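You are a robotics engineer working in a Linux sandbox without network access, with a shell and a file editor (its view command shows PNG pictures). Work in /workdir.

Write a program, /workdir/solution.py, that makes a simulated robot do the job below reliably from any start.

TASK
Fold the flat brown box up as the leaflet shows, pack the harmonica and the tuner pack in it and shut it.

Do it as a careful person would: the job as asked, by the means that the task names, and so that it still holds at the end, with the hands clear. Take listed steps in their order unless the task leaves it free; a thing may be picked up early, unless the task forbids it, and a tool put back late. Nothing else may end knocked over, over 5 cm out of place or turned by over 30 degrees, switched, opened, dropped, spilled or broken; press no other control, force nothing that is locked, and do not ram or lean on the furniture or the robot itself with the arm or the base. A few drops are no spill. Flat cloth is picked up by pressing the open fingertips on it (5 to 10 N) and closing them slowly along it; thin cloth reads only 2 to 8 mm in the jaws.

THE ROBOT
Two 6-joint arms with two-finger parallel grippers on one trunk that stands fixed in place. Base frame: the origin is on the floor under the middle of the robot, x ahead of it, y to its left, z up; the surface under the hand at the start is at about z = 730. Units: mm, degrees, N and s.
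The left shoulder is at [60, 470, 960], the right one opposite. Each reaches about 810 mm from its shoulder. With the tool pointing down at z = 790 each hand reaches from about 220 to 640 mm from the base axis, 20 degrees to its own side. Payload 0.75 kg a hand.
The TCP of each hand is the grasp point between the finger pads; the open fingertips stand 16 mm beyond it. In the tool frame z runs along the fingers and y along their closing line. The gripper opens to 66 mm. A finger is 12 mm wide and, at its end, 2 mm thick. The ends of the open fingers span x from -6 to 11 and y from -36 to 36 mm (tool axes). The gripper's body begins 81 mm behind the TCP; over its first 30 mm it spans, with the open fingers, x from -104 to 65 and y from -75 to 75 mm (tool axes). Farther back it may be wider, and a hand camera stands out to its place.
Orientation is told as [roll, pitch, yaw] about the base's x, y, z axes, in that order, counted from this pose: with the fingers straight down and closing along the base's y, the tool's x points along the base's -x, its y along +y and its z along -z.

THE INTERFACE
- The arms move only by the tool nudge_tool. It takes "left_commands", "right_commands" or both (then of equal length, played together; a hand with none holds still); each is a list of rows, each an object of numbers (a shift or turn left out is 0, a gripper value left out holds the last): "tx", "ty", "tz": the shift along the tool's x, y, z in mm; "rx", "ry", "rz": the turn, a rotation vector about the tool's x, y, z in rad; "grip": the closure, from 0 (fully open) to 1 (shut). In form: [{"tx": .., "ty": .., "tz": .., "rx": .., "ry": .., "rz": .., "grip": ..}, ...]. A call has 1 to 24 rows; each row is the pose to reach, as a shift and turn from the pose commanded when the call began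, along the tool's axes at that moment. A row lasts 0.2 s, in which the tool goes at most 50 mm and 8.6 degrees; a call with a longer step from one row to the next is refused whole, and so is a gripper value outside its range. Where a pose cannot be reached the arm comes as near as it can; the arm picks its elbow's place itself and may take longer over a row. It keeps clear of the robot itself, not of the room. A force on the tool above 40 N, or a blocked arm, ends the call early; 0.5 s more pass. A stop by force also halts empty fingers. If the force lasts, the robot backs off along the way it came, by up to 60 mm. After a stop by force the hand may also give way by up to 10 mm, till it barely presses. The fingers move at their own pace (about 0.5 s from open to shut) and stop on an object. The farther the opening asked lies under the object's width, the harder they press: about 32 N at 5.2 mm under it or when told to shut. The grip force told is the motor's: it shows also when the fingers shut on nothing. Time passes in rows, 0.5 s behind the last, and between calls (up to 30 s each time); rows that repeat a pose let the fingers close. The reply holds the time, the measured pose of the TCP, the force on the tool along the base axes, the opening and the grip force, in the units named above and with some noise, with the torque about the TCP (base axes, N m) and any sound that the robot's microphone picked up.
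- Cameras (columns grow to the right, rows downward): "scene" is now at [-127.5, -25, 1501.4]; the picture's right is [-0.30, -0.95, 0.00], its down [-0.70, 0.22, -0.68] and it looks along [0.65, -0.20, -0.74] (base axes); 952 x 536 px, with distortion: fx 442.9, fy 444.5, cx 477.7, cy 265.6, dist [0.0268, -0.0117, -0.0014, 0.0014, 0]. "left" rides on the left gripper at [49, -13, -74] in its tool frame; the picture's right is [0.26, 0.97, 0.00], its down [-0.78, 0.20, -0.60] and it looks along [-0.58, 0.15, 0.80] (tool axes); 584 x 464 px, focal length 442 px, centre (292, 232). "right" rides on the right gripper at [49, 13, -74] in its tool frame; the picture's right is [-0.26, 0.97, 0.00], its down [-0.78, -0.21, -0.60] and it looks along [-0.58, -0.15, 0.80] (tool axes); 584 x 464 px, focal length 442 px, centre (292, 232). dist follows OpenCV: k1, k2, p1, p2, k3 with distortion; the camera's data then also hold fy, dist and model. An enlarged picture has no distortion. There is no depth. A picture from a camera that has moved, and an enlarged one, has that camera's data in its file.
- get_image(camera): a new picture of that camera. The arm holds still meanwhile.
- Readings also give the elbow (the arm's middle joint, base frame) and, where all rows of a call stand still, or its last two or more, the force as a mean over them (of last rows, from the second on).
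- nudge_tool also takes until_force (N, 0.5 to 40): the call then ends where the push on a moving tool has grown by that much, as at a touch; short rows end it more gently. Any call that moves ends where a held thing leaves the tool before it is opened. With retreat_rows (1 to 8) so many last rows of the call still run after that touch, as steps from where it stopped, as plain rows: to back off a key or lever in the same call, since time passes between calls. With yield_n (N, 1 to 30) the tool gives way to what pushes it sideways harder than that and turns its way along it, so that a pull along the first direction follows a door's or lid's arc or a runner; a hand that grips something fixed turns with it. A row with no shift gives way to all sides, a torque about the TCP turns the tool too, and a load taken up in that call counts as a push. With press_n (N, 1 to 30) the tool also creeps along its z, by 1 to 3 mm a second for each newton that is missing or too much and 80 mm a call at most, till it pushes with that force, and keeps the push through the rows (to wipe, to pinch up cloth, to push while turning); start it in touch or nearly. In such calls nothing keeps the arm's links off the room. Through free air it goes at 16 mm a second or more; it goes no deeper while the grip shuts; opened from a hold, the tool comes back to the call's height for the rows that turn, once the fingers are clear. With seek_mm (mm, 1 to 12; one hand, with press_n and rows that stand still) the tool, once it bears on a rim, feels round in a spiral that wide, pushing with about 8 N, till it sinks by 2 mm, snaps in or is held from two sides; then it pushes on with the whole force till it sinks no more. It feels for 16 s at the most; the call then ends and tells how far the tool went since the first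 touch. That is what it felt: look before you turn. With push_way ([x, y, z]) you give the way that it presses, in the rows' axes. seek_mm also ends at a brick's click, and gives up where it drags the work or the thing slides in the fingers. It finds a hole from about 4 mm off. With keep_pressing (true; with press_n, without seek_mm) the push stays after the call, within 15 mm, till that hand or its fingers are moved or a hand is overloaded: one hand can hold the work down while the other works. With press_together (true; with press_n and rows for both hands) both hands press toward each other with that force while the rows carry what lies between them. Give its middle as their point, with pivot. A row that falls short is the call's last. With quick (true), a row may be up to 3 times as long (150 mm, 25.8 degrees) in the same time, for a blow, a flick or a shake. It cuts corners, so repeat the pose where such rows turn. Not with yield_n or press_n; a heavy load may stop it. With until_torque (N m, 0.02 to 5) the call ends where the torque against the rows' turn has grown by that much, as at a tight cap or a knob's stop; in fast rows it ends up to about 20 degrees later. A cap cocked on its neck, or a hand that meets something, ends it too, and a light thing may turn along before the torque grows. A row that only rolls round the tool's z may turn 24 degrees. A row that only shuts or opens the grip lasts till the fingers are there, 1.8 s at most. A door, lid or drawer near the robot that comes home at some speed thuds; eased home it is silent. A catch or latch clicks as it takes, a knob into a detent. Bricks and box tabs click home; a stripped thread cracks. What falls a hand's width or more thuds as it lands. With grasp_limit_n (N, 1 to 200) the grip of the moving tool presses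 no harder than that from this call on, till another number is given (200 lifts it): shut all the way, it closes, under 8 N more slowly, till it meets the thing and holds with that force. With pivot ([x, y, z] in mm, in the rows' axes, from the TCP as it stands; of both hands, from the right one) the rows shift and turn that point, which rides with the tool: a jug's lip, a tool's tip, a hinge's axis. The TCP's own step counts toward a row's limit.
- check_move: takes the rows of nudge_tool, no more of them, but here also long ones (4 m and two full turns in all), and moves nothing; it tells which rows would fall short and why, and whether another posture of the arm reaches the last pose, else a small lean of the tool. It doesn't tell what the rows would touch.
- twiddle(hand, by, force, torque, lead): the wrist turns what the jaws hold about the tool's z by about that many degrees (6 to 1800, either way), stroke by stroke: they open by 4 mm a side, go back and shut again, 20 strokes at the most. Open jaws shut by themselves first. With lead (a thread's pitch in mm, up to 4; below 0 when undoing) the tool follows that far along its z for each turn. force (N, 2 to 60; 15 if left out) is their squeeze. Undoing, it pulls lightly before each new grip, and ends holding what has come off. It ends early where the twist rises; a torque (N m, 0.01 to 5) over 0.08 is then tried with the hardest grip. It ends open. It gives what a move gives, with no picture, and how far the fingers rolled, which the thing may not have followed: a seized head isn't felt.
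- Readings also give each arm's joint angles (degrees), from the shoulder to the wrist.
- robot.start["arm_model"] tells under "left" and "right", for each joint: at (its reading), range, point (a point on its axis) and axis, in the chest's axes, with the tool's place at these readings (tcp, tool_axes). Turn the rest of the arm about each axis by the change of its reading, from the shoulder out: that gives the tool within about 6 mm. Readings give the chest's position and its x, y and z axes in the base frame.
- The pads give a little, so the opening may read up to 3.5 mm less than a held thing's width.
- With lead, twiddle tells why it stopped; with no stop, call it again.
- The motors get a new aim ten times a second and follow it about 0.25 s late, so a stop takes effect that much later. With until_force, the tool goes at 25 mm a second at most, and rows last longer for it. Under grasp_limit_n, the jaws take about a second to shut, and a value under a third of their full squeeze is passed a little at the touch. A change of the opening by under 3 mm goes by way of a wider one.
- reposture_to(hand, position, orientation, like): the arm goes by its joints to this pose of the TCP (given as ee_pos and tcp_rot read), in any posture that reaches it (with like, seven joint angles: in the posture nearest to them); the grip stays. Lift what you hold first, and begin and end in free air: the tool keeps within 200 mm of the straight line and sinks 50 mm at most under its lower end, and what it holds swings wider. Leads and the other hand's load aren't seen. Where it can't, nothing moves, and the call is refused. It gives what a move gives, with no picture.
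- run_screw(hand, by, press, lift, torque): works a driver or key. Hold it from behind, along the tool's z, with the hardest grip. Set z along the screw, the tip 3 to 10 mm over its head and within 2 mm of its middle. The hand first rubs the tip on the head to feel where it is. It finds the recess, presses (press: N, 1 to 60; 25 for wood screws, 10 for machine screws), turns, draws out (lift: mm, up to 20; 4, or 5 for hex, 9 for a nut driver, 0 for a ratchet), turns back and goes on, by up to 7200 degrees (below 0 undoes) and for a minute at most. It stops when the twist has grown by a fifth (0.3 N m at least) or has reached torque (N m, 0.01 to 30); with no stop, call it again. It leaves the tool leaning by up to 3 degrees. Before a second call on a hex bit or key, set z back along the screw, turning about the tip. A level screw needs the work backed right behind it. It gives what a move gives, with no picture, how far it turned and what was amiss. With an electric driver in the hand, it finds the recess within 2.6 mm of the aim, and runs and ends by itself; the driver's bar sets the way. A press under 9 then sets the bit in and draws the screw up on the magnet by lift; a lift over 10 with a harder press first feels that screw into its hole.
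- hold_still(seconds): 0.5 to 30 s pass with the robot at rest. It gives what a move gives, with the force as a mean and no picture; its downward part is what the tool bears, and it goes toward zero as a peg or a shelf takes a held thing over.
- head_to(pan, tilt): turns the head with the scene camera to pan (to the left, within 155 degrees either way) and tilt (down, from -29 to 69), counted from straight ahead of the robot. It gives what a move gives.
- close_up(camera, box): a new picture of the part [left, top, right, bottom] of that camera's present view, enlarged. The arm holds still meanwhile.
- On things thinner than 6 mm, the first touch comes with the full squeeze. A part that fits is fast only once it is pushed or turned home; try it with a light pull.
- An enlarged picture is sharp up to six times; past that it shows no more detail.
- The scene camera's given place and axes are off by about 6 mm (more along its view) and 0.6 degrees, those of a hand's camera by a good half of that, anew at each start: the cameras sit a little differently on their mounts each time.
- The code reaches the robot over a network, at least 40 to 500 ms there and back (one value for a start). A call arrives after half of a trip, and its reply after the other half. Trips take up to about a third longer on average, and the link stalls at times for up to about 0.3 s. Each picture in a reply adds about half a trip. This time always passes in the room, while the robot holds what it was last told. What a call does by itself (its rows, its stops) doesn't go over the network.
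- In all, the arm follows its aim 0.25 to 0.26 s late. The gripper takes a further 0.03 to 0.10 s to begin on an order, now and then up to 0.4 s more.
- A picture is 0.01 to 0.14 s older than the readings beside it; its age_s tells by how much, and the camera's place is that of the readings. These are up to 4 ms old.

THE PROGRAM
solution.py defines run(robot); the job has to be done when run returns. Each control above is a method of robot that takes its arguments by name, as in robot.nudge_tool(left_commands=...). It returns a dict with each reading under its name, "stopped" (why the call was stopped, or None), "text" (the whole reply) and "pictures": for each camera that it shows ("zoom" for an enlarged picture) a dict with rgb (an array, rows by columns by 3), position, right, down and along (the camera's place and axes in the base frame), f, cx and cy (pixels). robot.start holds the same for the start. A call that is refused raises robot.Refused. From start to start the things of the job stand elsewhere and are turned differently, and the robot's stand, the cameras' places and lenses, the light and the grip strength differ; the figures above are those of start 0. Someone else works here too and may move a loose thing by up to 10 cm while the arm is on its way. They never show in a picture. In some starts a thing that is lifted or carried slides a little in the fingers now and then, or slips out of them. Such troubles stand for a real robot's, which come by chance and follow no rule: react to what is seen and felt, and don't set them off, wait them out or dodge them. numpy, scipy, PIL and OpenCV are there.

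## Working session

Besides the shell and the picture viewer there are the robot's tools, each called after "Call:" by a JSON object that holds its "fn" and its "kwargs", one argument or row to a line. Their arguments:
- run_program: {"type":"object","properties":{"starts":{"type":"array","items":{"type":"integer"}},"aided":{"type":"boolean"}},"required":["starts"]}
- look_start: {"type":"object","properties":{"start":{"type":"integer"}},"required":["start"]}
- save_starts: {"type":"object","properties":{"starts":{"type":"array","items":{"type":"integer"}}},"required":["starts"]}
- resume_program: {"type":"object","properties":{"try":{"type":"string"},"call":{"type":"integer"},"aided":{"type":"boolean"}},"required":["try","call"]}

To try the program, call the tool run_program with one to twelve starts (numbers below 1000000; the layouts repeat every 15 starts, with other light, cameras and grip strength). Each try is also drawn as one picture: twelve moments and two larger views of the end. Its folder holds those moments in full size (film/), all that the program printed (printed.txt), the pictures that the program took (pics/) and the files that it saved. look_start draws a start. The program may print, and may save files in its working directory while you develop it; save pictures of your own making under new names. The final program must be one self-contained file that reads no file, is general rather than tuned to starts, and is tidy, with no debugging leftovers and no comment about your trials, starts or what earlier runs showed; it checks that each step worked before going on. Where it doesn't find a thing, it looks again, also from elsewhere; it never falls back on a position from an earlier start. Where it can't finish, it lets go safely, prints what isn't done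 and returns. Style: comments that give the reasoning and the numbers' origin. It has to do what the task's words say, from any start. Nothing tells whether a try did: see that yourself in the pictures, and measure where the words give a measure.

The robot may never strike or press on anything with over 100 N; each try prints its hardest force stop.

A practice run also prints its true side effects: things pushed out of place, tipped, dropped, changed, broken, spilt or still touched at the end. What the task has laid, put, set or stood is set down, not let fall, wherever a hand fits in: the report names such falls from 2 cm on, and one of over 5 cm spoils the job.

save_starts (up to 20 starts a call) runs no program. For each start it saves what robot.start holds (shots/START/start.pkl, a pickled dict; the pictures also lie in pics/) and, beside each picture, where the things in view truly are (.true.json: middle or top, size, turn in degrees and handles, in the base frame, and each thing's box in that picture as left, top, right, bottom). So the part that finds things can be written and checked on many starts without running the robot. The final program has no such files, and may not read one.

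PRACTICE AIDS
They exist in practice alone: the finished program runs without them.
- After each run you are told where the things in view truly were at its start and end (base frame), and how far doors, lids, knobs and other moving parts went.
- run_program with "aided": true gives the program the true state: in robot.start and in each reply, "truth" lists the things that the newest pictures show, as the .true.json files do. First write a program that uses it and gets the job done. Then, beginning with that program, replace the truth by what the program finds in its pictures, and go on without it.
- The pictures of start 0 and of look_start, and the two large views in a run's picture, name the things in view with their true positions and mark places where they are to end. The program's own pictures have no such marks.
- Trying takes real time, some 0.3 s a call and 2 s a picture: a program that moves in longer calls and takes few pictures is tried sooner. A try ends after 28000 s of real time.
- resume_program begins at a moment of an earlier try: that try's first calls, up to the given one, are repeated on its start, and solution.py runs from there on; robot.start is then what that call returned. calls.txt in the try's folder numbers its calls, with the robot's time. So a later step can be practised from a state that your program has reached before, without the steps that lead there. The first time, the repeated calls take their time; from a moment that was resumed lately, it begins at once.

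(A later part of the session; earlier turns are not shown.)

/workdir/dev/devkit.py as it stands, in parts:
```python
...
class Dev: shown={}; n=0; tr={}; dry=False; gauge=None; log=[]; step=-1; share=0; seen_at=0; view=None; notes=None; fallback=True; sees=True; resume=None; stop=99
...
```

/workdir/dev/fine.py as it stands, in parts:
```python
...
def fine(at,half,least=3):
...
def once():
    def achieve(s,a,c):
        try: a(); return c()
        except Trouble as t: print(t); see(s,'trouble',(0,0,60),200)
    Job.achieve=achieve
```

```bash
cd /workdir; cat dev/devkit.py dev/fine.py dev/main.py dev/build.sh dev/brief.py dev/env.py dev/mc.py dev/last.py dev/ed.py
```

```text
import pickle,copy,time,itertools,builtins
def print(*a):
    if Dev.dry: return builtins.print(*a)
    with open('log.txt','a') as fh: builtins.print(*a,file=fh)
np.set_printoptions(precision=1,suppress=True,linewidth=170)
NAMES={'left side':('side',1),'right side':('side',-1),'left front ear':('front ear',1),'right front ear':('front ear',-1),'left back ear':('back ear',1),'right back ear':('back ear',-1),'left lid wing':('wing',1),'right lid wing':('wing',-1),'front wall':'front','wall top':'top','inner wall':'inner','back wall':'back','lid':'lid','lid flap':'flap','':'floor'}
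def short(k): return k if isinstance(k,str) else k[0].replace('front ','f').replace('back ','b')+'+-'[k[1]<0]
class Dev: shown={}; n=0; tr={}; dry=False; gauge=None; log=[]; step=-1; share=0; seen_at=0; view=None; notes=None; fallback=True; sees=True; resume=None; stop=99
_call=Rig.call
def call(self,name,**k):
    r=_call(self,name,**k); Dev.n+=1
    for t in r.get('truth',[]):
        n=t['name'].replace('flat brown box','').strip(); Dev.tr[NAMES.get(n,n)]=(Dev.n,t)
    if r.get('stopped'): print('STOP',Dev.n,r['stopped'][:150])
    for l in r.get('text','').split('\n'):
        if 'heard' in l.lower() or 'short' in l: print('   #',Dev.n,l[:200])
    return r
Rig.call=call
_view=Eyes.view
def view(self,camera,picture):
    v=Dev.view=_view(self,camera,picture); v.n=Dev.n; v.raw={k:x for k,x in picture.items() if k!='rgb'}; return v
Eyes.view=view
def say(*a): print(*a)
def note(o,x): Dev.notes=x
def record(kind,**k):
    v=Dev.view
    Dev.log.append(dict(kind=kind,step=Dev.step,n=v.n,camera=v.camera,raw=v.raw,arms=v.arms,pose=v.pose,gauge=Dev.gauge,truth={n:t for n,(c,t) in Dev.tr.items() if c==v.n},**k))
    pickle.dump(Dev.log,open('log.pkl','wb'))
def true_pose():
    k,t=Dev.tr['floor']; c=np.array(t['centre'][:2],float); yaw=t['yaw']%360-180; num=den=0
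    for n,(kk,u) in Dev.tr.items():
        if kk==k and n in('lid','flap','inner','front','back'):
            d=np.array(u['centre'][:2])-c
            if abs(d[1])>60: num+=-d[0]*d[1]; den+=d[1]**2
    if den>2e4: yaw=np.clip(np.degrees(num/den),yaw-.5,yaw+.5)
    return np.r_[c,yaw]
def calibrated(job,views):
    if Dev.dry: return
    if 'floor' in Dev.tr: Dev.gauge=np.r_[job.box.p[:2],job.box.yaw]-true_pose()
    print('calibrated: gauge',Dev.gauge,'heights',np.array([a.height for a in job.rig.arms.values()]),'board',job.board and (round((job.box.R.T@(job.board.p-job.box.p))[0],1),round(job.board.yaw-job.box.yaw,1)))
    pickle.dump([(v.camera,v.n,v.raw,v.arms) for v in views],open('survey.pkl','wb'))
def checked_look(share):
    Dev.share=share
    if Dev.step==0: print('blank %.2f'%share)
    return 1 if Dev.fallback and Dev.gauge is not None else share
def state(job):
    rig,box=job.rig,job.box; o=[]
    for h in HANDS:
        p,R=rig.tip(h); g=rig.arms[h].tip()[0]
        o.append('%s%s e%s F%s g%.0f'%(h[0].upper(),np.round(box.R.T@(p-box.p)).astype(int),np.round(p-g).astype(int),np.round(rig.reading[h+'_ft_force']).astype(int),rig.gap(h)))
    return ' '.join(o).replace('  ',' ').replace('[ ','[')
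def changes(job):
    o=[]
    for n,(k,t) in Dev.tr.items():
        if 'now' in t and k==Dev.n and abs(t['now']-Dev.shown.get(n,0))>=2:
            Dev.shown[n]=t['now']; o.append('%s %.0f'%(short(n),t['now']))
    return ', '.join(o)
def off(job):
    if Dev.gauge is None or Dev.tr['floor'][0]!=Dev.n: return None
    return np.r_[job.box.p[:2],job.box.yaw]-true_pose()-Dev.gauge
def see(job,tag,at=(0,0,20),half=200):
    if Dev.dry or not (Dev.sees or tag=='trouble'): return
    job.eyes.scene(np.array([job.box.p+at]),half*.75)
    print('  %d %s:'%(Dev.n,tag),state(job),'|',off(job),Dev.tr['floor'][1]['tilt'] if Dev.tr else '',changes(job))
_look=Job.look
def look(job,*scans):
    if Dev.dry: return
    box=job.box; before=(box.p.copy(),box.yaw,dict(box.angles)); r=None
    try: _look(job,*scans)
    except Trouble as e: r=e
    record('look',before=before,scans=scans,locked=set(job.locked),after=(box.p.copy(),box.yaw,dict(box.angles)))
    e=off(job); bad={}
    for n,(k,t) in Dev.tr.items():
        if k==Dev.n and 'now' in t and n not in job.locked and abs(t['now']-box.angles[n])>(3 if n in('back','lid') else 7): bad[n]=t['now']
    print(' %d look %.2f moved %s err %s'%(Dev.n,Dev.share,np.r_[box.R.T@(box.p-before[0])][:2],e),' '.join('%s=%.0f'%(short(s[0]),box.angles[s[0]]) for s in scans),'|',changes(job),
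          ('| WRONG '+' '.join('%s %.0f/%.0f'%(short(n),box.angles[n],a) for n,a in bad.items())) if bad else '')
    if Dev.fallback:
        if e is not None and (np.abs(e[:2]).max()>2.5 or abs(e[2])>1.3): print('   POSE FROM TRUTH'); box.put(*(true_pose()+Dev.gauge))
        box.angles.update({n:a for n,a in bad.items() if box.angles[n] or abs(a)>10 or n in [s[0] for s in scans]})
    if r: raise r
Job.look=look
def checked_item(job,name,place):
    if Dev.dry: t=Dev.T[name]; Dev.items.pop(name[:5],0); return np.r_[t['centre'][:2],t['yaw']]
    record('item',name=name,board=(job.board.p,job.board.yaw))
    if name not in Dev.tr: print(' %d item'%Dev.n,name,place); return place
    k,t=Dev.tr[name]; true=np.r_[t['centre'][:2],t['yaw']]+Dev.gauge
    e=None if place is None else np.r_[place[:2]-true[:2],(place[2]-true[2]+90)%180-90]
    print(' %d item'%Dev.n,name,Dev.view.camera,'err',e,'res',np.array(sorted(f[0] for f in Dev.notes)[:3]),'in box',job.box.R.T@(np.r_[true[:2],t['centre'][2]]-job.box.p),t['yaw'],t['tilt'],'' if k==Dev.n else 'old')
    return true if Dev.fallback and k==Dev.n and (e is None or np.abs(e).max()>6) else place
def stage(what,job):
    Dev.step+=1
    if Dev.dry: return Dev.stage('%d'%Dev.step)
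    d=dict(arms={h:a.__dict__ for h,a in job.rig.arms.items()},box=job.box.__dict__,job={k:getattr(v,'__dict__',v) for k,v in job.__dict__.items() if k not in('rig','box','eyes')},
           errors=job.eyes.errors,dev={k:getattr(Dev,k) for k in('n','tr','gauge','shown')})
    pickle.dump(d,open('state_%d.pkl'%Dev.step,'wb')); print('== %d %s: call %d t %.0f'%(Dev.step,what,Dev.n,job.rig.reading['t']))
def resumed(job):
    if Dev.resume is None: Dev.step=Dev.dry-1; return itertools.islice(job.steps(),int(Dev.dry),Dev.stop)
    run,k=Dev.resume; d=pickle.load(open('/workdir/runs/%s/state_%d.pkl'%(run,k),'rb')); job.box.__dict__.update(d['box']); job.__dict__.update(d['job'])
    job.board=Box(0,0,0); job.board.__dict__.update(d['job']['board']); job.eyes.errors=d['errors']; job.eyes.board=job.board
    for h,a in d['arms'].items(): job.rig.arms[h].__dict__.update(a)
    d['dev']['n']+=Dev.n
    for kk,v in d['dev'].items(): setattr(Dev,kk,v)
    Dev.step=k-1
    return itertools.islice(job.steps(),k,Dev.stop)
# one call and one picture for each waypoint of the longer moves
def fine(at,half,least=3):
    _move=Rig.move
    def move(self,settle=False,carrying=False,**ways):
        n=max(map(len,ways.values()))
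        if n>=least and any(hasattr(w,'angles') for ws in ways.values() for w in ws):
            for i in range(n):
                _move(self,**{h:[w[i]] for h,w in ways.items() if i<len(w)}); s=Dev.sees; Dev.sees=True
                see(Dev.job,' '.join(h[0]+str({short(k):round(v) for k,v in getattr(w[i],'angles',{}).items()}).replace("'",'') for h,w in ways.items() if i<len(w)),at,half); Dev.sees=s
        else: _move(self,settle,carrying,**ways)
    Rig.move=move
_res=resumed
def resumed(job): Dev.job=job; return _res(job)
def once():
    def achieve(s,a,c):
        try: a(); return c()
        except Trouble as t: print(t); see(s,'trouble',(0,0,60),200)
    Job.achieve=achieve
Dev.sees=False
cd /workdir; cat src/[a-y]_*.py dev/devkit.py dev/fine.py dev/main.py > solution.py
import sys,re,glob
for run in sys.argv[1:]:
  for d in sorted(glob.glob('/workdir/runs/'+run+'*')):
    print('####',d.split('/')[-1]); step=''
    for l in open(d+'/log.txt'):
        l=l.rstrip()
        if l.startswith('=='): step=l.split()[1]+'@'+l.split()[-3]; continue
        if 'skim' in l or 'goal' in l or l.startswith('blank') or l.startswith('agreed 1'): continue
        m=re.match(r' \d+ look (\S+) moved',l)
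        if m and float(m.group(1))>.55 and 'WRONG' not in l and step.split('@')[0] not in('19',): continue
        if 'heard: click, click' in l: continue
        if l.startswith('Trouble: stopped'): continue
        l=re.sub(r'np.float64','',l); l=re.sub(r'\(the readings.*','',l); l=re.sub(r' in box .*','',l); l=re.sub(r'; the commanded.*','',l)
        print(step,l[:190])
import sys,glob,json,pickle,time,os
exec(''.join(open(f).read() for f in sorted(glob.glob('/workdir/src/[a-y]_*.py'))))
np.set_printoptions(precision=2,suppress=True,linewidth=170)
from PIL import Image
def pic(path):
    d=json.load(open(path[:-3]+'json')); d['rgb']=np.array(Image.open(path).convert('RGB')); return d
def draw(view,uv,found=None,ok=None,fl=None,im=None,s=1):
    im=view.rgb.astype(np.uint8).copy() if im is None else im
    if s!=1 and im.shape[0]==view.rgb.shape[0]: im=cv2.resize(im,None,fx=s,fy=s,interpolation=cv2.INTER_CUBIC)
    for i,q in enumerate(uv):
        c=(255,0,0) if ok is not None and not ok[i] else (0,255,255) if fl is not None and fl[i] else (0,255,0)
        if np.abs(q).max()<5000: cv2.circle(im,tuple(int(v) for v in (q+.5)*s),2,c,-1)
    return im
def note(*a): pass
def pics_of(run):
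    run='/workdir/runs/'+run
    calls=[int(l.split()[0]) for l in open(run+'/calls.txt') if l.split() and l.split()[-1] in('close_up','get_image')]
    fs=sorted((f for f in glob.glob(run+'/pics/*.png') if not os.path.basename(f).startswith('000_')),key=lambda f:int(os.path.basename(f).split('_')[0]))
    return dict(zip(calls[-len(fs):],fs))
def logs(run):
    P=pics_of(run); B=Box(0,0,0); B.__dict__.update(pickle.load(open(sorted(glob.glob('/workdir/runs/'+run+'/state_*'))[-1],'rb'))['job']['board'])
    for l in pickle.load(open('/workdir/runs/'+run+'/log.pkl','rb')):
        if l['n'] not in P: continue
        v=View(l['camera'],dict(l['raw'],rgb=np.array(Image.open(P[l['n']]).convert('RGB'))),l['arms'],B); v.pose=l['pose']; l['view']=v; l['run']=run
        yield l
def mont(ims,cols,w,names=None,ar=.565):
    out=[]
    for i,im in enumerate(ims):
        h=int(w*ar); s=min(w/im.shape[1],h/im.shape[0]); im=cv2.resize(im,None,fx=s,fy=s,interpolation=cv2.INTER_AREA if s<1 else cv2.INTER_CUBIC)
        c=np.zeros((h,w,3),np.uint8); c[:min(h,im.shape[0]),:min(w,im.shape[1])]=im[:h,:w]
        if names: cv2.putText(c,str(names[i]),(4,16),0,0.55,(255,255,0),2)
        out.append(c)
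    while len(out)%cols: out.append(np.zeros_like(out[0]))
    Image.fromarray(np.vstack([np.hstack(out[i:i+cols]) for i in range(0,len(out),cols)])).save('/workdir/pics/m.png')
def truebox(l):
    b=Box(*l['after'][0][:2],l['after'][1]); b.angles.update(l['after'][2]); b.angles.update({n:t['now'] for n,t in l['truth'].items() if 'now' in t})
    if 'floor' in l['truth']:
        c=np.array(l['truth']['floor']['centre'][:2])+l['gauge'][:2]
        if np.abs(c-b.p[:2]).max()>2.2: b.put(*c,l['truth']['floor']['yaw']%360-180+l['gauge'][2])
    return b
def short(k): return k if isinstance(k,str) else k[0].replace('front ','f').replace('back ','b')+'+-'[k[1]<0]
exec(open('/workdir/dev/env.py').read())
# mc.py cols width run call call ... [run call ...]
ims=[];names=[]
for a in sys.argv[3:]:
    if '_' in a: run=a; P=pics_of(a)
    else: ims.append(np.array(Image.open(P[int(a)]).convert('RGB'))); names.append(run[4:]+' '+a)
mont(ims,int(sys.argv[1]),int(sys.argv[2]),names,.62)
exec(open('/workdir/dev/env.py').read())
# last.py cols width run index... : pictures by their place in the run
fs=sorted(glob.glob('/workdir/runs/%s/pics/*.png'%sys.argv[3]),key=lambda f:int(os.path.basename(f).split('_')[0]))
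ix=[int(a) for a in sys.argv[4:]]
mont([np.array(Image.open(fs[i]).convert('RGB')) for i in ix],int(sys.argv[1]),int(sys.argv[2]),ix,.565)
class F:
    def __init__(s,p): s.p='/workdir/'+p; s.s=open(s.p).read()
    def sub(s,a,b,cnt=1):
        assert a in s.s,a
        s.s=s.s.replace(a,b) if cnt==0 else s.s.replace(a,b,cnt)
    def between(s,a,b,new):
        i=s.s.index(a); j=s.s.index(b,i) if b else len(s.s); s.s=s.s[:i]+new+s.s[j:]
    def __enter__(s): return s
    def __exit__(s,t,*a):
        if t is None: open(s.p,'w').write(s.s)
```

```bash
cd /workdir; python3 dev/brief.py 052_start25 052_start26 | cut -c1-230; for s in 22 23 24 27 29; do echo == $s; sed -n '/== 5 /,/== 9 /p' runs/052_start$s/log.txt | cut -c1-200; done
```

```text
#### 052_start25
0@2 agreed 0.98
0@2 calibrated: gauge [-2.1  1.8  0.5] heights [1.  1.3] board ((0.1), (0.0))
1@20 short [2.9 4.4]
4@52 STOP 54 stopped in row 9 (left hand): the force on the tool passed its limit at 40 N 
4@52   55 trouble: L[98 65 13] e[0 0 0] F[-5 2 2] g66 R[-3 -50  6] e[-2 0 0] F[-2 -2 4] g0 | [ 9.1 -2.9 -1.4] 0
4@52 FAILED
4@52 STOP 61 stopped in row 10 (left hand): the force on the tool passed its limit at 40 N 
4@52   62 trouble: L[93 68 9] e[0 0 0] F[-5 3 2] g66 R[-16 -38  6] e[-17 11  0] F[-3 -3 4] g0 | [14.1 -5.3 -1.4] 0
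4@52  65 look 0.86 moved [0.1 0. ] err [-0.2  0.1  0.1] side+=29 |  | WRONG side+ 29/1
4@52 FAILED
4@52  72 look 0.95 moved [-9.4  5. ] err [-0.1 -0.1 -0. ] side+=84 | side+ 84 | WRONG bear+ -11/-1
8@98 STOP 102 stopped in row 10 (left hand): the force on the tool passed its limit at 40 N 
8@98   103 trouble: L[-44 73 51] e[0 0 0] F[0 0 5] g30 R[38 -11  6] e[-2 4 0] F[0 -1 3] g0 | [-0.3  0.8  0. ] 0 fear- 99, top 88, side- 92, inner 22, front 82, fear+ 98, side+ 92
8@98  106 look 0.90 moved [-0.  -1.3] err [-0.2  0.1 -0.1]  | fear- 88, top 47, inner 10, front 48, fear+ 86, side+ 84 | WRONG inner 48/10
8@98 FAILED
8@98 STOP 110 stopped in row 6 (left hand): the force on the tool passed its limit at 42 N 
8@98   111 trouble: L[-44 96 42] e[0 0 0] F[0 2 6] g42 R[34 1 7] e[-8 15 0] F[0 -1 3] g0 | [-2.2  3.1 -1.1] 0 fear- 82, top 107, side- 89, inner 4, front 26
8@98  114 look 0.88 moved [ 0.  -9.4] err [-0.2  0.2  0.1]  | top 57, side- 86, front 36 | WRONG top 65/57 inner 48/5
8@98 FAILED
8@98    # 115 right hand out of reach, approached as far as the arm can: row 16 (row 16: joint 2 at its end (1 is at the shoulder); short by 7.0 mm and 1.0 degrees)
8@98 STOP 126 stopped in row 6 (left hand): the arm was blocked (hand on the other arm)
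8@98   127 trouble: L[-50 91 47] e[0 0 0] F[0 -1 0] g30 R[27 13 7] e[-18 26  0] F[2 0 0] g0 | [0.8 2.2 0.1] 0 fear- 130, top 154, side- 81, inner 15, front 22, fear+ 125, side+ 72
8@98  130 look 0.85 moved [  0.  -10.9] err [-0.1  1.   0. ]  |  | WRONG fear- 80/130 top 74/154 inner 48/15 fear+ 93/125
8@98 FAILED
8@98    # 131 right hand out of reach, approached as far as the arm can: row 16 (row 16: joint 2 at its end (1 is at the shoulder); short by 13.0 mm and 1.0 degrees)
8@98  143 look 0.91 moved [-0.5  1.1] err [ 0.2  1.  -0. ]  |  | WRONG top 45/154 inner 48/15 front 33/22
8@98 FAILED
8@98 FAILED
8@98 Not done: roll the front wall over and lock it; fold the far back ear in; fold the near back ear in; raise the back wall; bend the far wing; bend the near wing; bend the flap; fold the far w
#### 052_start26
0@2 agreed 0.92
0@2 calibrated: gauge [4.6 2.3 0.4] heights [0.8 2.1] board ((0.4), (0.0))
1@20 short [1.4 4.4]
4@52  58 look 0.95 moved [-3.5  1.4] err [ 0.7 -0.4 -0.1] side+=90 | fear+ -22, side+ 90, bear+ -22 | WRONG bear+ -11/-22
8@83 STOP 86 stopped in row 10 (left hand): the force on the tool passed its limit at 42 N 
8@83   87 trouble: L[-41 73 51] e[0 0 0] F[2 -4 4] g32 R[40 -13  5] e[2 -1 -2] F[0 -1 4] g0 | [ 0.  -0.5 -0.1] 0 side- 92, front 82, top 92, inner 14, fear+ 99
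8@83  90 look 0.96 moved [ 0.1 -0.8] err [0.4 0.1 0. ]  | front 48, top 49, inner 6, fear+ 87 | WRONG inner 48/6
8@83 FAILED
8@83  103 look 0.89 moved [ 1.  -0.5] err [ 0.5 -0.3  0. ]  | front 67, top 32, inner 1 | WRONG inner 48/1
8@83 FAILED
8@83 FAILED
8@83 STOP 110 stopped in row 11 (left hand): the force on the tool passed its limit at 40 N 
8@83   111 trouble: L[-49 71 53] e[0 0 0] F[2 -2 4] g32 R[34 -9 5] e[-7 5 -2] F[1 -1 2] g0 | [-0.4 -0.4 -0.1] 0 front 88, top 87, inner 8, fear+ 134
8@83  114 look 0.97 moved [0.3 0.7] err [ 0.2 -0.1 -0.1]  | front 52, top 50, inner 6, fear+ 87 | WRONG top 39/50 inner 48/6
8@83 FAILED
8@83 STOP 118 stopped in row 7 (left hand): the force on the tool passed its limit at 43 N 
8@83   119 trouble: L[-45 73 48] e[0 0 0] F[1 -1 6] g40 R[31 -4 5] e[-10 10 -2] F[-1 -1 5] g0 | [ 0.2 -0.1 -0.2] 0 front 76, top 87, inner 22, fear+ 116, side+ 92
8@83  122 look 0.96 moved [0.1 0.8] err [ 0.3 -0.6 -0. ]  | front 52, top 52, inner 13, fear+ 88 | WRONG top 39/52 inner 46/13
8@83 FAILED
8@83 Not done: roll the front wall over and lock it; fold the far back ear in; fold the near back ear in; raise the back wall; bend the far wing; bend the near wing; bend the flap; fold the far w
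== 22
== 5 fold the far front ear in: call 63 t 153
 70 look 0.97 moved [0.1 0. ] err [-0.1 -0.8  0.1] fear+=87 | fear+ 88 
== 6 fold the near front ear in: call 70 t 169
 77 look 0.96 moved [ 0.3 -0.1] err [ 0.2 -0.8  0. ] fear-=88 | fear- 88 
== 7 raise the front wall: call 77 t 185
 84 look 0.93 moved [ 1.2 -3.6] err [ 0.5 -0.4  0.1] front=12 | front 10, top 5, inner 4, side- 84 
 88 look 0.96 moved [ 0.1 -0. ] err [ 0.6 -0.4  0. ] front=45 | front 46, top 10, inner 1 
== 8 roll the front wall over and lock it: call 88 t 212
   # 93 heard: click, click
 95 look 0.84 moved [0.3 0.8] err [-0.1 -0.6  0.1]  | front 90, top 80, inner 99, side- 91, fear+ 90, side+ 89 
== 9 fold the far back ear in: call 95 t 232
== 23
== 5 fold the far front ear in: call 60 t 141
 67 look 0.97 moved [0. 0.] err [ 0.1  0.2 -0.1] fear+=86 | fear+ 86 
== 6 fold the near front ear in: call 67 t 155
 74 look 0.96 moved [ 0.3 -0.1] err [0.4 0.2 0. ] fear-=87 | fear- 88, side- 86 
== 7 raise the front wall: call 74 t 171
 81 look 0.94 moved [ 0.6 -0.8] err [ 0.1 -0.6  0. ] front=11 | front 10, side- 83, top 5, inner 5 
 85 look 0.96 moved [0.2 0. ] err [ 0.3 -0.6 -0.1] front=44 | front 45, top 10, inner 1 
== 8 roll the front wall over and lock it: call 85 t 195
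   # 89 heard: click, click
 92 look 0.84 moved [0.2 0.6] err [ 0.4  0.  -0. ]  | fear- 90, front 90, side- 91, top 80, inner 99, fear+ 90, side+ 90 
== 9 fold the far back ear in: call 92 t 217
== 24
== 5 fold the near front ear in: call 61 t 148
 68 look 0.95 moved [ 0.2 -0.2] err [ 0.4  0.  -0. ] fear-=87 | fear- 88 
== 6 fold the far front ear in: call 68 t 163
 75 look 0.96 moved [-0.  0.] err [ 0.4  0.1 -0. ] fear+=87 | fear+ 87, side+ 86 
== 7 raise the front wall: call 75 t 179
 82 look 0.91 moved [5.2 0.2] err [-0.5  0.4  0.1] front=13 | side- 83, front 10, top 5, inner 5 
 86 look 0.94 moved [ 0.1 -0. ] err [-0.4  0.4  0.1] front=44 | front 45, top 11, inner 1 
== 8 roll the front wall over and lock it: call 86 t 204
   # 91 heard: click, click
 93 look 0.84 moved [0.4 0.4] err [-0.  -0.2  0. ]  | side- 90, fear- 90, front 90, top 81, inner 98, fear+ 90, side+ 90 
== 9 fold the far back ear in: call 93 t 224
== 27
== 5 fold the far front ear in: call 78 t 147
 85 look 0.89 moved [-0.2  0.2] err [-0.1  0.1  0.1] fear+=85 | fear+ 85 
== 6 fold the near front ear in: call 85 t 161
 92 look 0.90 moved [0.2 0. ] err [0.1 0.2 0.1] fear-=88 | fear- 88, side- 86 
== 7 raise the front wall: call 92 t 176
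 99 look 0.90 moved [ 1.4 -5.3] err [-0.2  0.9  0. ] front=11 | front 10, top 5, inner 4, side- 84 
 103 look 0.90 moved [0.4 0.3] err [0.2 0.3 0.1] front=43 | front 44, top 9, inner 1 
== 8 roll the front wall over and lock it: call 103 t 199
   # 107 heard: click, click
 110 look 0.85 moved [1. 1.] err [ 0.1  0.3 -0.1]  | front 90, top 81, inner 98, side- 91, fear+ 90 
== 9 fold the far back ear in: call 110 t 217
== 29
== 5 fold the near front ear in: call 69 t 177
 76 look 0.95 moved [0.2 0. ] err [0.5 0.3 0. ] fear-=89 | fear- 89, side- 87 
== 6 fold the far front ear in: call 76 t 194
 83 look 0.95 moved [-0.4  0.1] err [ 0.1  0.3 -0. ] fear+=88 | fear+ 88 
== 7 raise the front wall: call 83 t 212
 90 look 0.93 moved [ 4.  -6.7] err [ 0.7  0.  -0.1] front=10 | inner 4, top 4, front 8, side- 84 
 94 look 0.92 moved [0.3 0. ] err [ 1.   0.1 -0.1] front=45 | inner 1, top 10, front 46 
== 8 roll the front wall over and lock it: call 94 t 241
   # 99 heard: click, click
 102 look 0.83 moved [0.6 1. ] err [0.5 0.1 0.1]  | inner 99, top 80, front 90, side- 91 
== 9 fold the far back ear in: call 102 t 267
```

```bash
cd /workdir; ls runs/052_start26 runs/052_start26/pics | head -60; cat runs/052_start26/calls.txt | sed -n 70,95p; cat runs/048_start18/log.txt | cut -c1-220
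```

```text
runs/052_start26:
calls.txt
film
film.png
log.pkl
log.txt
pics
printed.txt
solution.py
state_0.pkl
state_1.pkl
state_2.pkl
state_3.pkl
state_4.pkl
state_5.pkl
state_6.pkl
state_7.pkl
state_8.pkl
survey.pkl

runs/052_start26/pics:
000_left.json
000_left.png
000_right.json
000_right.png
000_scene.json
000_scene.png
002_scene.json
002_scene.png
003_zoom.json
003_zoom.png
005_left.json
005_left.png
006_right.json
006_right.png
009_left.json
009_left.png
010_right.json
010_right.png
012_left.json
012_left.png
013_right.json
013_right.png
016_left.json
016_left.png
017_right.json
017_right.png
018_zoom.json
018_zoom.png
026_zoom.json
026_zoom.png
045_zoom.json
045_zoom.png
055_zoom.json
055_zoom.png
065_zoom.json
065_zoom.png
073_zoom.json
073_zoom.png
081_zoom.json
70 172.2 s nudge_tool
71 173.3 s nudge_tool
72 173.5 s close_up
73 176.6 s nudge_tool
74 180.3 s nudge_tool
75 182.5 s nudge_tool
76 184.2 s nudge_tool
77 186.2 s nudge_tool
78 189.9 s nudge_tool
79 190.1 s close_up
80 195.0 s nudge_tool
81 196.6 s nudge_tool
82 197.7 s nudge_tool
83 197.9 s close_up
84 200.9 s nudge_tool
85 205.1 s nudge_tool
86 207.7 s nudge_tool
87 207.9 s close_up
88 213.0 s nudge_tool
89 213.2 s close_up
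90 213.9 s close_up
91 218.5 s nudge_tool
92 222.7 s nudge_tool
93 226.9 s nudge_tool
94 230.9 s nudge_tool
95 233.5 s nudge_tool
== 3 fold the far side up: call 44 t 57
 51 look 0.44 moved [-1.4  1. ] err [-0.4 -0.3  0.1] side+=0 | fear+ -12, side+ 87, bear+ -12 | WRONG fear+ -5/-12 side+ 0/87
== 4 fold the near side up: call 51 t 99
 57 look 0.84 moved [ 6.  -0.8] err [-0.4 -0.4  0. ] side-=89 | fear- -22, side- 90, bear- -22 
== 5 fold the near front ear in: call 57 t 139
 64 look 0.85 moved [0.1 0. ] err [-0.3 -0.4 -0.1] fear-=88 | fear- 88 
== 6 fold the far front ear in: call 64 t 153
 71 look 0.85 moved [-0.1 -0.1] err [-0.5 -0.5  0. ] fear+=86 | fear+ 86 
== 7 raise the front wall: call 71 t 167
 78 look 0.84 moved [4.4 0.5] err [-0.1 -0.2  0.1] front=13 | side- 86, front 11, top 6, inner 5 
 82 look 0.88 moved [-0.1  0. ] err [-0.1 -0.1  0.1] front=43 | front 44, top 10, inner 1 
== 8 roll the front wall over and lock it: call 82 t 190
   # 86 heard: click, click
 89 look 0.83 moved [-0.2  0.1] err [-0.3 -0.1 -0. ]  | fear- 90, side- 90, front 90, top 80, inner 99, fear+ 90, side+ 89 
The box is folded, packed and shut.
```

```bash
cd /workdir; cat > dev/main.py <<'E'
Dev.resume=('052_start26',8); once(); Dev.stop=9; fine((0,80,50),90)
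E
sh dev/build.sh
```

```text
(no output)
```

Call:
{"fn": "resume_program", "kwargs": {
  "try": "052_start26",
  "call": 83,
  "aided": true
}}

```text
start 26: the program ran to its end; ended at 223 s after 32 calls; force stops 1, the hardest at 41 N; side effects: gear box is still touched; gear box front is still touched; gear box inner is still touched; picture: runs/053_start26/film.png
truly, at the start (base frame, mm): flat brown box middle [357.0, -40.0, 739.0], turned 178.0 degrees; harmonica middle [293.0, 250.0, 748.0], turned -42.0 degrees; flat brown box inside top [356.0, -42.0, 741.0], turned 178.0 degrees; tuner pack middle [395.0, -497.0, 749.0], turned -176.0 degrees; flat brown box right front ear middle [247.0, 71.0, 739.0], turned to -0.0 degrees (shut 90.0, open 0.0); flat brown box right side middle [243.0, -37.0, 739.0], turned to -0.0 degrees (shut 90.0, open 0.0); flat brown box front wall middle [360.0, 68.0, 739.0], turned to -0.0 degrees (shut 90.0, open 0.0); flat brown box wall top middle [361.0, 98.0, 739.0], turned to -0.0 degrees (shut 90.0, open 0.0); flat brown box inner wall middle [362.0, 127.0, 739.0], turned to -0.0 degrees (shut 90.0, open 0.0); flat brown box back wall middle [353.0, -149.0, 739.0], turned to -0.0 degrees (shut 90.0, open 0.0); flat brown box right back ear middle [240.0, -144.0, 739.0], turned to 0.0 degrees (shut 90.0, open 0.0); flat brown box lid middle [349.0, -252.0, 739.0], turned to 0.0 degrees (shut 90.0, open 0.0); flat brown box right lid wing middle [247.0, -251.0, 739.0], turned to 0.0 degrees (shut 90.0, open 0.0); black work board middle [354.0, -118.0, 734.0], turned -92.0 degrees; flat brown box left front ear middle [473.0, 63.0, 739.0], turned to -0.0 degrees (shut 90.0, open 0.0);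 flat brown box left side middle [470.0, -44.0, 739.0], turned to -0.0 degrees (shut 90.0, open 0.0)
truly, at the end (base frame, mm): flat brown box middle [389.0, -36.0, 739.0], turned -179.0 degrees; harmonica middle [293.0, 250.0, 748.0], turned -42.0 degrees; flat brown box inside top [389.0, -37.0, 741.0], turned -179.0 degrees; tuner pack middle [395.0, -496.0, 749.0], turned -176.0 degrees; flat brown box wall top middle [388.0, 49.0, 792.0], turned to 92.3 degrees (shut 90.0, open 0.0); flat brown box right front ear middle [330.0, 33.0, 765.0], turned to 106.2 degrees (shut 90.0, open 0.0); flat brown box inner wall middle [388.0, 20.0, 790.0], turned to 11.1 degrees (shut 90.0, open 0.0); flat brown box left side middle [475.0, -34.0, 766.0], turned to 90.3 degrees (shut 90.0, open 0.0); flat brown box front wall middle [388.0, 49.0, 766.0], turned to 83.0 degrees (shut 90.0, open 0.0); flat brown box back wall middle [391.0, -144.0, 740.0], turned to 0.3 degrees (shut 90.0, open 0.0); flat brown box right side middle [303.0, -37.0, 766.0], turned to 91.6 degrees (shut 90.0, open 0.0); black work board middle [354.0, -118.0, 734.0], turned -92.0 degrees; flat brown box left front ear middle [445.0, 44.0, 766.0], turned to 89.3 degrees (shut 90.0, open 0.0); flat brown box right back ear middle [290.0, -140.0, 766.0], turned to -31.7 degrees (shut 90.0, open 0.0); flat brown box lid middle [392.0, -247.0, 740.0], turned to -0.4 degrees (shut 90.0, open 0.0); flat brown box left lid wing middle [495.0, -249.0, 740.0], turned to 0.1 degrees (shut 90.0, open 0.0)
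truly, parts that move: flat brown box right front ear turns from 90 (shut) to 0 (open) degrees: -0 at the start, -58.4 to 161.3 on the way, 106.2 at the end; flat brown box right side turns from 90 (shut) to 0 (open) degrees: -0 at the start, -0 to 154.7 on the way, 91.6 at the end; flat brown box front wall turns from 90 (shut) to 0 (open) degrees: -0 at the start, -0 to 90.5 on the way, 83 at the end; flat brown box wall top turns from 90 (shut) to 0 (open) degrees: -0 at the start, -0 to 92.8 on the way, 92.3 at the end; flat brown box inner wall turns from 90 (shut) to 0 (open) degrees: -0 at the start, -0 to 15.3 on the way, 11.1 at the end; flat brown box back wall turns from 90 (shut) to 0 (open) degrees: -0 at the start, -0.1 to 15.3 on the way, 0.3 at the end; flat brown box right back ear turns from 90 (shut) to 0 (open) degrees: 0 at the start, -58.4 to 1.5 on the way, -31.7 at the end; flat brown box lid turns from 90 (shut) to 0 (open) degrees: 0 at the start, -0.8 to 0.1 on the way, -0.4 at the end
```

```bash
cd /workdir; cut -c1-230 runs/053_start26/log.txt | sed 's/R\[.*g0 |//' ; ls runs/053_start26/pics/*.png | wc -l; python3 dev/last.py 3 520 053_start26 -9 -7 -5 -4 -3 -2
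```

```text
== 8 roll the front wall over and lock it: call 85 t 199
  87 l{}: L[-40 211 124] e[2 -1 3] F[3 -2 -2] g66  [ 0.  -0.5 -0. ] 0 
  89 l{}: L[-42 213 70] e[0 0 0] F[0 -1 2] g66  [ 0.  -0.5 -0. ] 0 
  91 l{front: 42, top: 8, inner: 0}: L[-43 207 39] e[-1 2 -1] F[-2 2 1] g66  [ 0.  -0.5 -0. ] 0 
  93 l{front: 45, top: 10, inner: 2}: L[-43 183 62] e[-1 -1 3] F[0 0 -3] g66  [ 0.  -0.5 -0. ] 0 
  95 l{front: 60, top: 10, inner: 2}: L[-43 159 79] e[-1 -1 3] F[0 1 -2] g66  [ 0.  -0.5 -0.2] 0 front 60
  97 l{front: 75, top: 10, inner: 2}: L[-43 132 86] e[-1 1 0] F[-3 3 -1] g66  [ 0.  -0.5 -0.2] 0 front 73, top 13
  99 l{front: 88, top: 10, inner: 2}: L[-43 110 87] e[-1 2 -1] F[-2 3 1] g66  [ 0.  -0.5 -0.1] 0 front 85, fear+ 89
  101 l{front: 88, top: 24, inner: 6}: L[-44 96 80] e[-2 0 -1] F[-2 4 3] g66  [ 0.  -0.5 -0.1] 0 fear- 90, front 90, top 19, inner 6
  103 l{front: 88, top: 36, inner: 9}: L[-44 89 71] e[-2 -1 0] F[-2 3 7] g66  [ 0.  -0.5 -0.1] 0 top 28, inner 12
  105 l{front: 88, top: 48, inner: 12}: L[-44 86 60] e[-2 -4 1] F[1 0 6] g66  [ 0.  -0.5 -0.1] 0 top 44
  107 l{front: 88, top: 60, inner: 15}: L[-44 90 49] e[-2 -2 -2] F[2 -2 6] g66  [ 0.  -0.5 -0.1] 0 front 80, top 78
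  109 l{front: 89, top: 76, inner: 14}: L[-44 79 49] e[-2 7 -4] F[-7 11 16] g30  [ 0.  -0.5 -0.1] 0 fear- 104, side- 90, front 76, top 93, fear+ 103
  111 l{front: 89, top: 88, inner: 17}: L[-44 76 50] e[-2 4 0] F[-8 15 22] g29  [ 0.  -0.5 -0.1] 0 fear- 109, front 80, inner 15, fear+ 108, side+ 92
  113 l{front: 89, top: 97, inner: 23}: L[-44 76 51] e[-2 6 8] F[-15 21 29] g30  [ 0.   0.5 -0.2] 0 
STOP 114 stopped in row 2 (left hand): the force on the tool passed its limit at 41 N (the readings are from after the stop); the commanded pose is now the mea
stopped in row 2 (left hand): the force on the tool passed its limit at 41 N (the readings are from after the stop); the commanded pose is now the measured one
  115 trouble: L[-41 71 51] e[0 0 0] F[4 -5 3] g33  [ 0.   0.5 -0.2] 0 fear- 107, front 83, inner 11, fear+ 90
Not done: roll the front wall over and lock it.
17
```

View /workdir/pics/m.png

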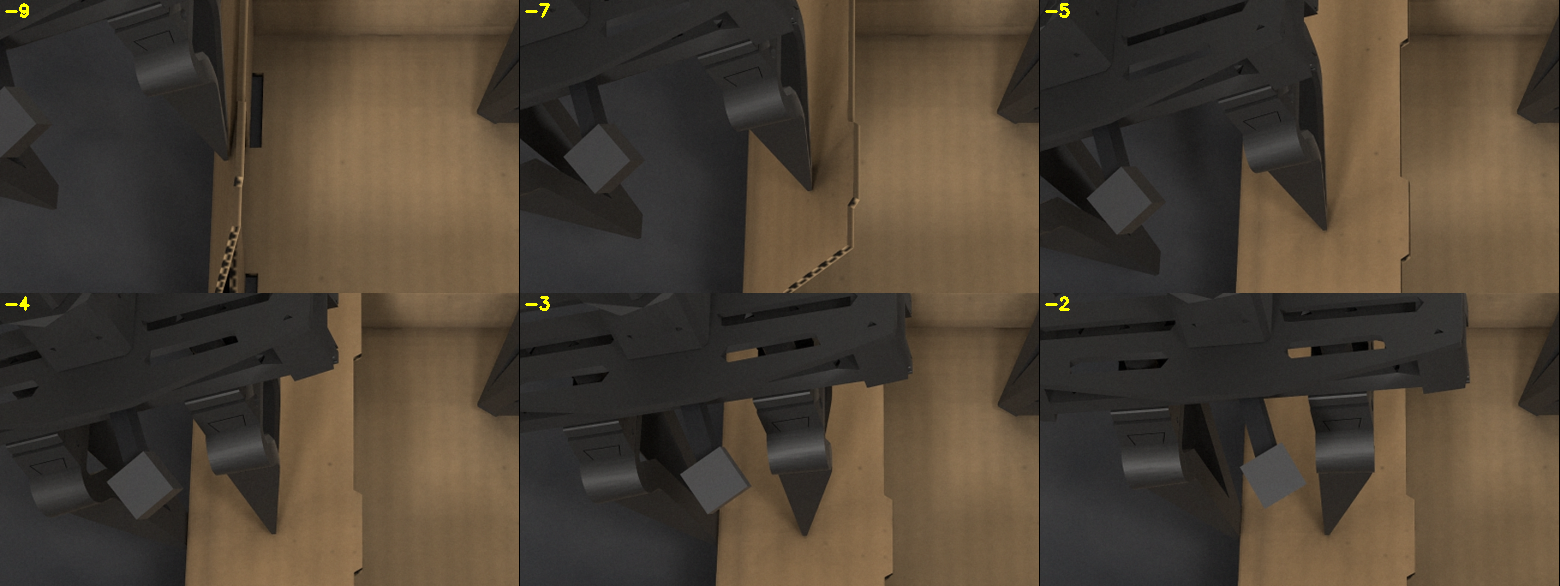

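```bash
cd /workdir; for r in 045 046 047; do echo "## $r"; cut -c1-230 runs/${r}_start18/log.txt | sed 's/R\[.*g0 |//; s/ \[[-0-9. ]*\] 0 / | /' | grep -v "l{}" | head -24; done; grep -n -A22 "def roll_front" runs/044_start18/solution.py | cut -c1-170
```

```text
## 045
== 8 roll the front wall over and lock it: call 82 t 150
  85 {'front': 45, 'top': 10, 'inner': 2}: L[-41 177 63] e[1 -4 3] F[0 0 -3] g58  | fear- 87, side- 82, bear- -10, front 48, top 9, fear+ 87, side+ 84, bear+ -6
  87 {'front': 60, 'top': 10, 'inner': 2}: L[-42 154 81] e[0 -3 3] F[0 0 -4] g58  | fear- 87, side- 82, bear- -10, front 62, top 9, fear+ 87, side+ 84, bear+ -6
  89 {'front': 75, 'top': 10, 'inner': 2}: L[-43 126 88] e[-1 -2 1] F[-3 3 0] g58  | fear- 87, side- 82, bear- -10, front 75, top 11, inner 3, fear+ 87, side+ 84, bear+ -6
  91 {'front': 89, 'top': 10, 'inner': 2}: L[-43 101 89] e[-1 -2 -1] F[-3 4 1] g58  | fear- 89, side- 82, bear- -10, front 89, top 12, inner 3, fear+ 89, side+ 84, bear+ -6
  93 {'front': 90, 'top': 24, 'inner': 6}: L[-42 87 84] e[0 0 -1] F[-4 4 2] g58  | fear- 93, side- 82, bear- -10, front 91, top 20, inner 9, fear+ 93, side+ 84, bear+ -6
  95 {'front': 90, 'top': 36, 'inner': 9}: L[-42 77 78] e[0 1 0] F[-2 4 4] g58  | fear- 100, side- 82, bear- -10, front 92, top 28, inner 13, fear+ 102, side+ 84, bear+ -6
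  97 {'front': 90, 'top': 48, 'inner': 12}: L[-43 68 68] e[-1 0 0] F[-2 4 3] g58  | fear- 100, side- 82, bear- -10, front 92, top 44, inner 13, fear+ 102, side+ 84, bear+ -6
  99 {'front': 90, 'top': 60, 'inner': 15}: L[-42 63 58] e[0 0 0] F[-5 4 5] g58  | fear- 100, side- 82, bear- -10, front 92, top 55, inner 18, fear+ 102, side+ 83, bear+ -6
  101 {'front': 90, 'top': 76, 'inner': 14}: L[-42 58 45] e[0 0 -1] F[-3 4 5] g55  | fear- 99, side- 84, bear- -10, front 91, top 57, inner 34, fear+ 98, side+ 84, bear+ -6
  103 {'front': 90, 'top': 88, 'inner': 17}: L[-42 60 36] e[0 1 -1] F[-4 2 4] g52  | fear- 96, side- 85, bear- -10, front 91, top 51, inner 59, fear+ 96, side+ 84, bear+ -6
  105 {'front': 90, 'top': 97, 'inner': 23}: L[-41 62 27] e[1 1 -3] F[-4 1 3] g47  | fear- 89, side- 85, bear- -10, front 87, top 55, inner 74, fear+ 89, side+ 85, bear+ -6
  107 {'front': 90, 'top': 97, 'inner': 36}: L[-40 67 22] e[2 4 -3] F[-2 1 3] g40  | fear- 89, side- 86, bear- -10, front 88, top 53, inner 89, fear+ 89, side+ 86, bear+ -6
  109 {'front': 90, 'top': 97, 'inner': 49}: L[-39 69 19] e[3 2 -1] F[-4 2 2] g36  | fear- 89, side- 86, bear- -10, front 88, top 52, inner 97, fear+ 89, side+ 86, bear+ -6
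STOP 110 stopped in row 1 (left hand): the held thing left the tool; the commanded pose is now the measured one
  111 {'front': 90, 'top': 97, 'inner': 61}: L[-39 71 17] e[3 0 0] F[3 -5 0] g29  | fear- 90, side- 87, bear- -10, front 89, top 53, inner 104, fear+ 90, side+ 87, bear+ -6
 120 look 0.75 moved [4.3 9.6] err [ 0.6 -0.8  0. ]  | fear- 88, front 52, top 33, inner 72, fear+ 87, side+ 85 | WRONG top 13/33 inner 0/72
Not done: roll the front wall over and lock it.
## 046
== 8 roll the front wall over and lock it: call 82 t 150
  85 {'front': 45, 'top': 10, 'inner': 2}: L[-41 177 63] e[0 -4 3] F[-1 0 -3] g58  | fear- 87, side- 82, bear- -10, front 48, top 9, fear+ 87, side+ 84, bear+ -6
  87 {'front': 60, 'top': 10, 'inner': 2}: L[-42 153 81] e[0 -3 3] F[0 0 -4] g58  | fear- 87, side- 82, bear- -10, front 62, top 9, fear+ 87, side+ 84, bear+ -6
  89 {'front': 75, 'top': 10, 'inner': 2}: L[-43 126 88] e[-1 -1 0] F[-3 3 0] g58  | fear- 87, side- 82, bear- -10, front 75, top 10, inner 2, fear+ 87, side+ 84, bear+ -6
  91 {'front': 89, 'top': 10, 'inner': 2}: L[-43 101 89] e[-1 -1 0] F[-2 4 0] g58  | fear- 89, side- 82, bear- -10, front 88, top 12, inner 3, fear+ 89, side+ 84, bear+ -6
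  93 {'front': 90, 'top': 24, 'inner': 6}: L[-43 86 81] e[-1 -3 1] F[-3 4 3] g58  | fear- 92, side- 82, bear- -10, front 91, top 22, inner 10, fear+ 93, side+ 84, bear+ -6
  95 {'front': 90, 'top': 36, 'inner': 9}: L[-43 80 72] e[-2 -5 4] F[-1 3 6] g58  | fear- 94, side- 82, bear- -10, front 91, top 32, inner 13, fear+ 94, side+ 84, bear+ -6
  97 {'front': 90, 'top': 48, 'inner': 12}: L[-45 79 60] e[-3 -7 2] F[0 -1 6] g59  | fear- 96, side- 82, bear- -10, front 90, top 49, inner 12, fear+ 95, side+ 84, bear+ -6
  99 {'front': 90, 'top': 60, 'inner': 15}: L[-45 81 51] e[-4 -6 0] F[2 -2 7] g59  | fear- 91, side- 84, bear- -10, front 85, top 68, inner 13, fear+ 91, side+ 84, bear+ -6
  101 {'front': 90, 'top': 76, 'inner': 14}: L[-46 72 49] e[-4 0 -5] F[-2 3 9] g27  | fear- 96, side- 89, bear- -10, front 87, top 87, inner 13, fear+ 97, side+ 89, bear+ -6
  103 {'front': 90, 'top': 88, 'inner': 17}: L[-45 70 44] e[-3 -1 -5] F[-3 3 9] g26  | fear- 95, side- 91, bear- -10, front 91, top 98, inner 15, fear+ 95, side+ 91, bear+ -6
  105 {'front': 90, 'top': 97, 'inner': 23}: L[-47 69 35] e[-5 0 -8] F[-2 0 3] g29  | fear- 90, side- 91, bear- -10, front 88, top 97, inner 36, fear+ 90, side+ 90, bear+ -6
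  107 {'front': 90, 'top': 97, 'inner': 36}: L[-45 69 28] e[-3 1 -7] F[-6 4 5] g29  | fear- 90, side- 91, bear- -10, front 88, top 97, inner 46, fear+ 90, side+ 90, bear+ -6
  109 {'front': 90, 'top': 97, 'inner': 49}: L[-44 70 22] e[-1 2 -4] F[-4 3 4] g29  | fear- 90, side- 91, bear- -10, front 89, top 98, inner 54, fear+ 90, side+ 90, bear+ -6
  111 {'front': 90, 'top': 97, 'inner': 61}: L[-43 72 17] e[-1 1 0] F[-6 3 9] g25  | fear- 90, side- 91, bear- -10, front 89, top 97, inner 62, fear+ 90, side+ 90, bear+ -6
   # 112 heard: click, click
 115 look 0.67 moved [-0.1 -0. ] err [0.4 0.1 0. ]  | top 80, inner 99 
The box is folded, packed and shut.
## 047
== 8 roll the front wall over and lock it: call 82 t 150
  85 {'front': 45, 'top': 10, 'inner': 2}: L[-43 167 50] e[-1 -4 5] F[-1 0 -4] g66  | fear- 87, side- 82, bear- -10, front 48, top 9, fear+ 87, side+ 84, bear+ -6
  87 {'front': 60, 'top': 10, 'inner': 2}: L[-43 142 58] e[-1 -3 3] F[0 1 -2] g66  | fear- 87, side- 82, bear- -10, front 63, top 9, fear+ 87, side+ 84, bear+ -6
  89 {'front': 75, 'top': 10, 'inner': 2}: L[-44 121 58] e[-2 -2 1] F[-3 2 2] g66  | fear- 87, side- 82, bear- -10, front 76, top 10, fear+ 87, side+ 84, bear+ -6
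  91 {'front': 89, 'top': 10, 'inner': 2}: L[-43 103 57] e[-1 -1 0] F[-2 3 3] g66  | fear- 90, side- 82, bear- -10, front 89, top 10, fear+ 90, side+ 84, bear+ -6
  93 {'front': 90, 'top': 50, 'inner': 10}: L[-43 75 54] e[0 5 -4] F[-3 6 5] g36  | fear- 143, side- 81, bear- -10, front 96, top 36, inner 10, fear+ 126, side+ 77, bear+ -6
  95 {'front': 90, 'top': 63, 'inner': 12}: L[-42 72 56] e[0 2 2] F[-2 3 5] g31  | fear- 144, side- 78, bear- -10, front 98, top 39, inner 9, fear+ 130, side+ 73, bear+ -6
  97 {'front': 90, 'top': 76, 'inner': 14}: L[-42 68 54] e[0 -2 2] F[-4 4 14] g29  | fear- 143, side- 75, bear- -10, front 100, top 55, inner 9, fear+ 132, side+ 73, bear+ -6
  99 {'front': 90, 'top': 88, 'inner': 17}: L[-42 68 56] e[0 -3 8] F[-8 10 23] g27  | fear- 140, side- 74, bear- -10, front 100, top 57, inner 8, fear+ 134, side+ 73, bear+ -6
STOP 100 stopped in row 2 (left hand): the force on the tool passed its limit at 40 N (the readings are from after the stop); the commanded pose is now the mea
1249:    def roll_front(self):
1250-        """The upper finger rolls the inner wall over and down; the lower one backs the front
1251-        wall, which would otherwise give way outward. Closing then drives the tabs home."""
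1252-        box, R = self.box, self.front_axes(25)
1253-
1254-        def straddle(total):
1255-            top, R = min(97, 0.84 * total), self.front_axes(np.interp(total, (95, 155), (25, -6)))
1256-            return self.astride("inner", (-42, 183), R, -1, {"front": 90, "top": top, "inner": total - top},
1257-                                "front", pace=6, push=4)
1258-
1259-        def rock(lean, gap=None, y=78.2, rest=1):
1260-            return box.way([-42, y, 14], self.front_axes(lean), gap, rest=rest)
1261-
1262-        self.hold_middle()
1263-        start = self.on_inner(R, 58, -1, 42, 8, 0, off=16)
1264-        behind = Way(start.p + box.R @ [0, 8, 30], start.R, 58)
1265-        self.rig.move(left=self.above("left", behind, 0) + [behind, start])
1266-        see(self, "behind", half=130)
1267-        self.rig.move(left=[self.on_inner(R, 58, -1, a, 10, 2, push=2, pace=14) for a in (45, 60, 75, 89)]
1268-                      + [self.on_inner(R, 58, -1, 90, 0.8 * a, 0.2 * a, push=3.5, pace=SLOW) for a in (30, 45, 60, 75)])
1269-        self.rig.sounds = ""
1270-        self.rig.move(left=[straddle(a) for a in (90, 105, 120, 133, 146, 158)])
1271-        self.rig.move(left=[rock(-6, 0, 72), rock(0, y=75), rock(5), rock(0, rest=0), rock(-6)])
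```

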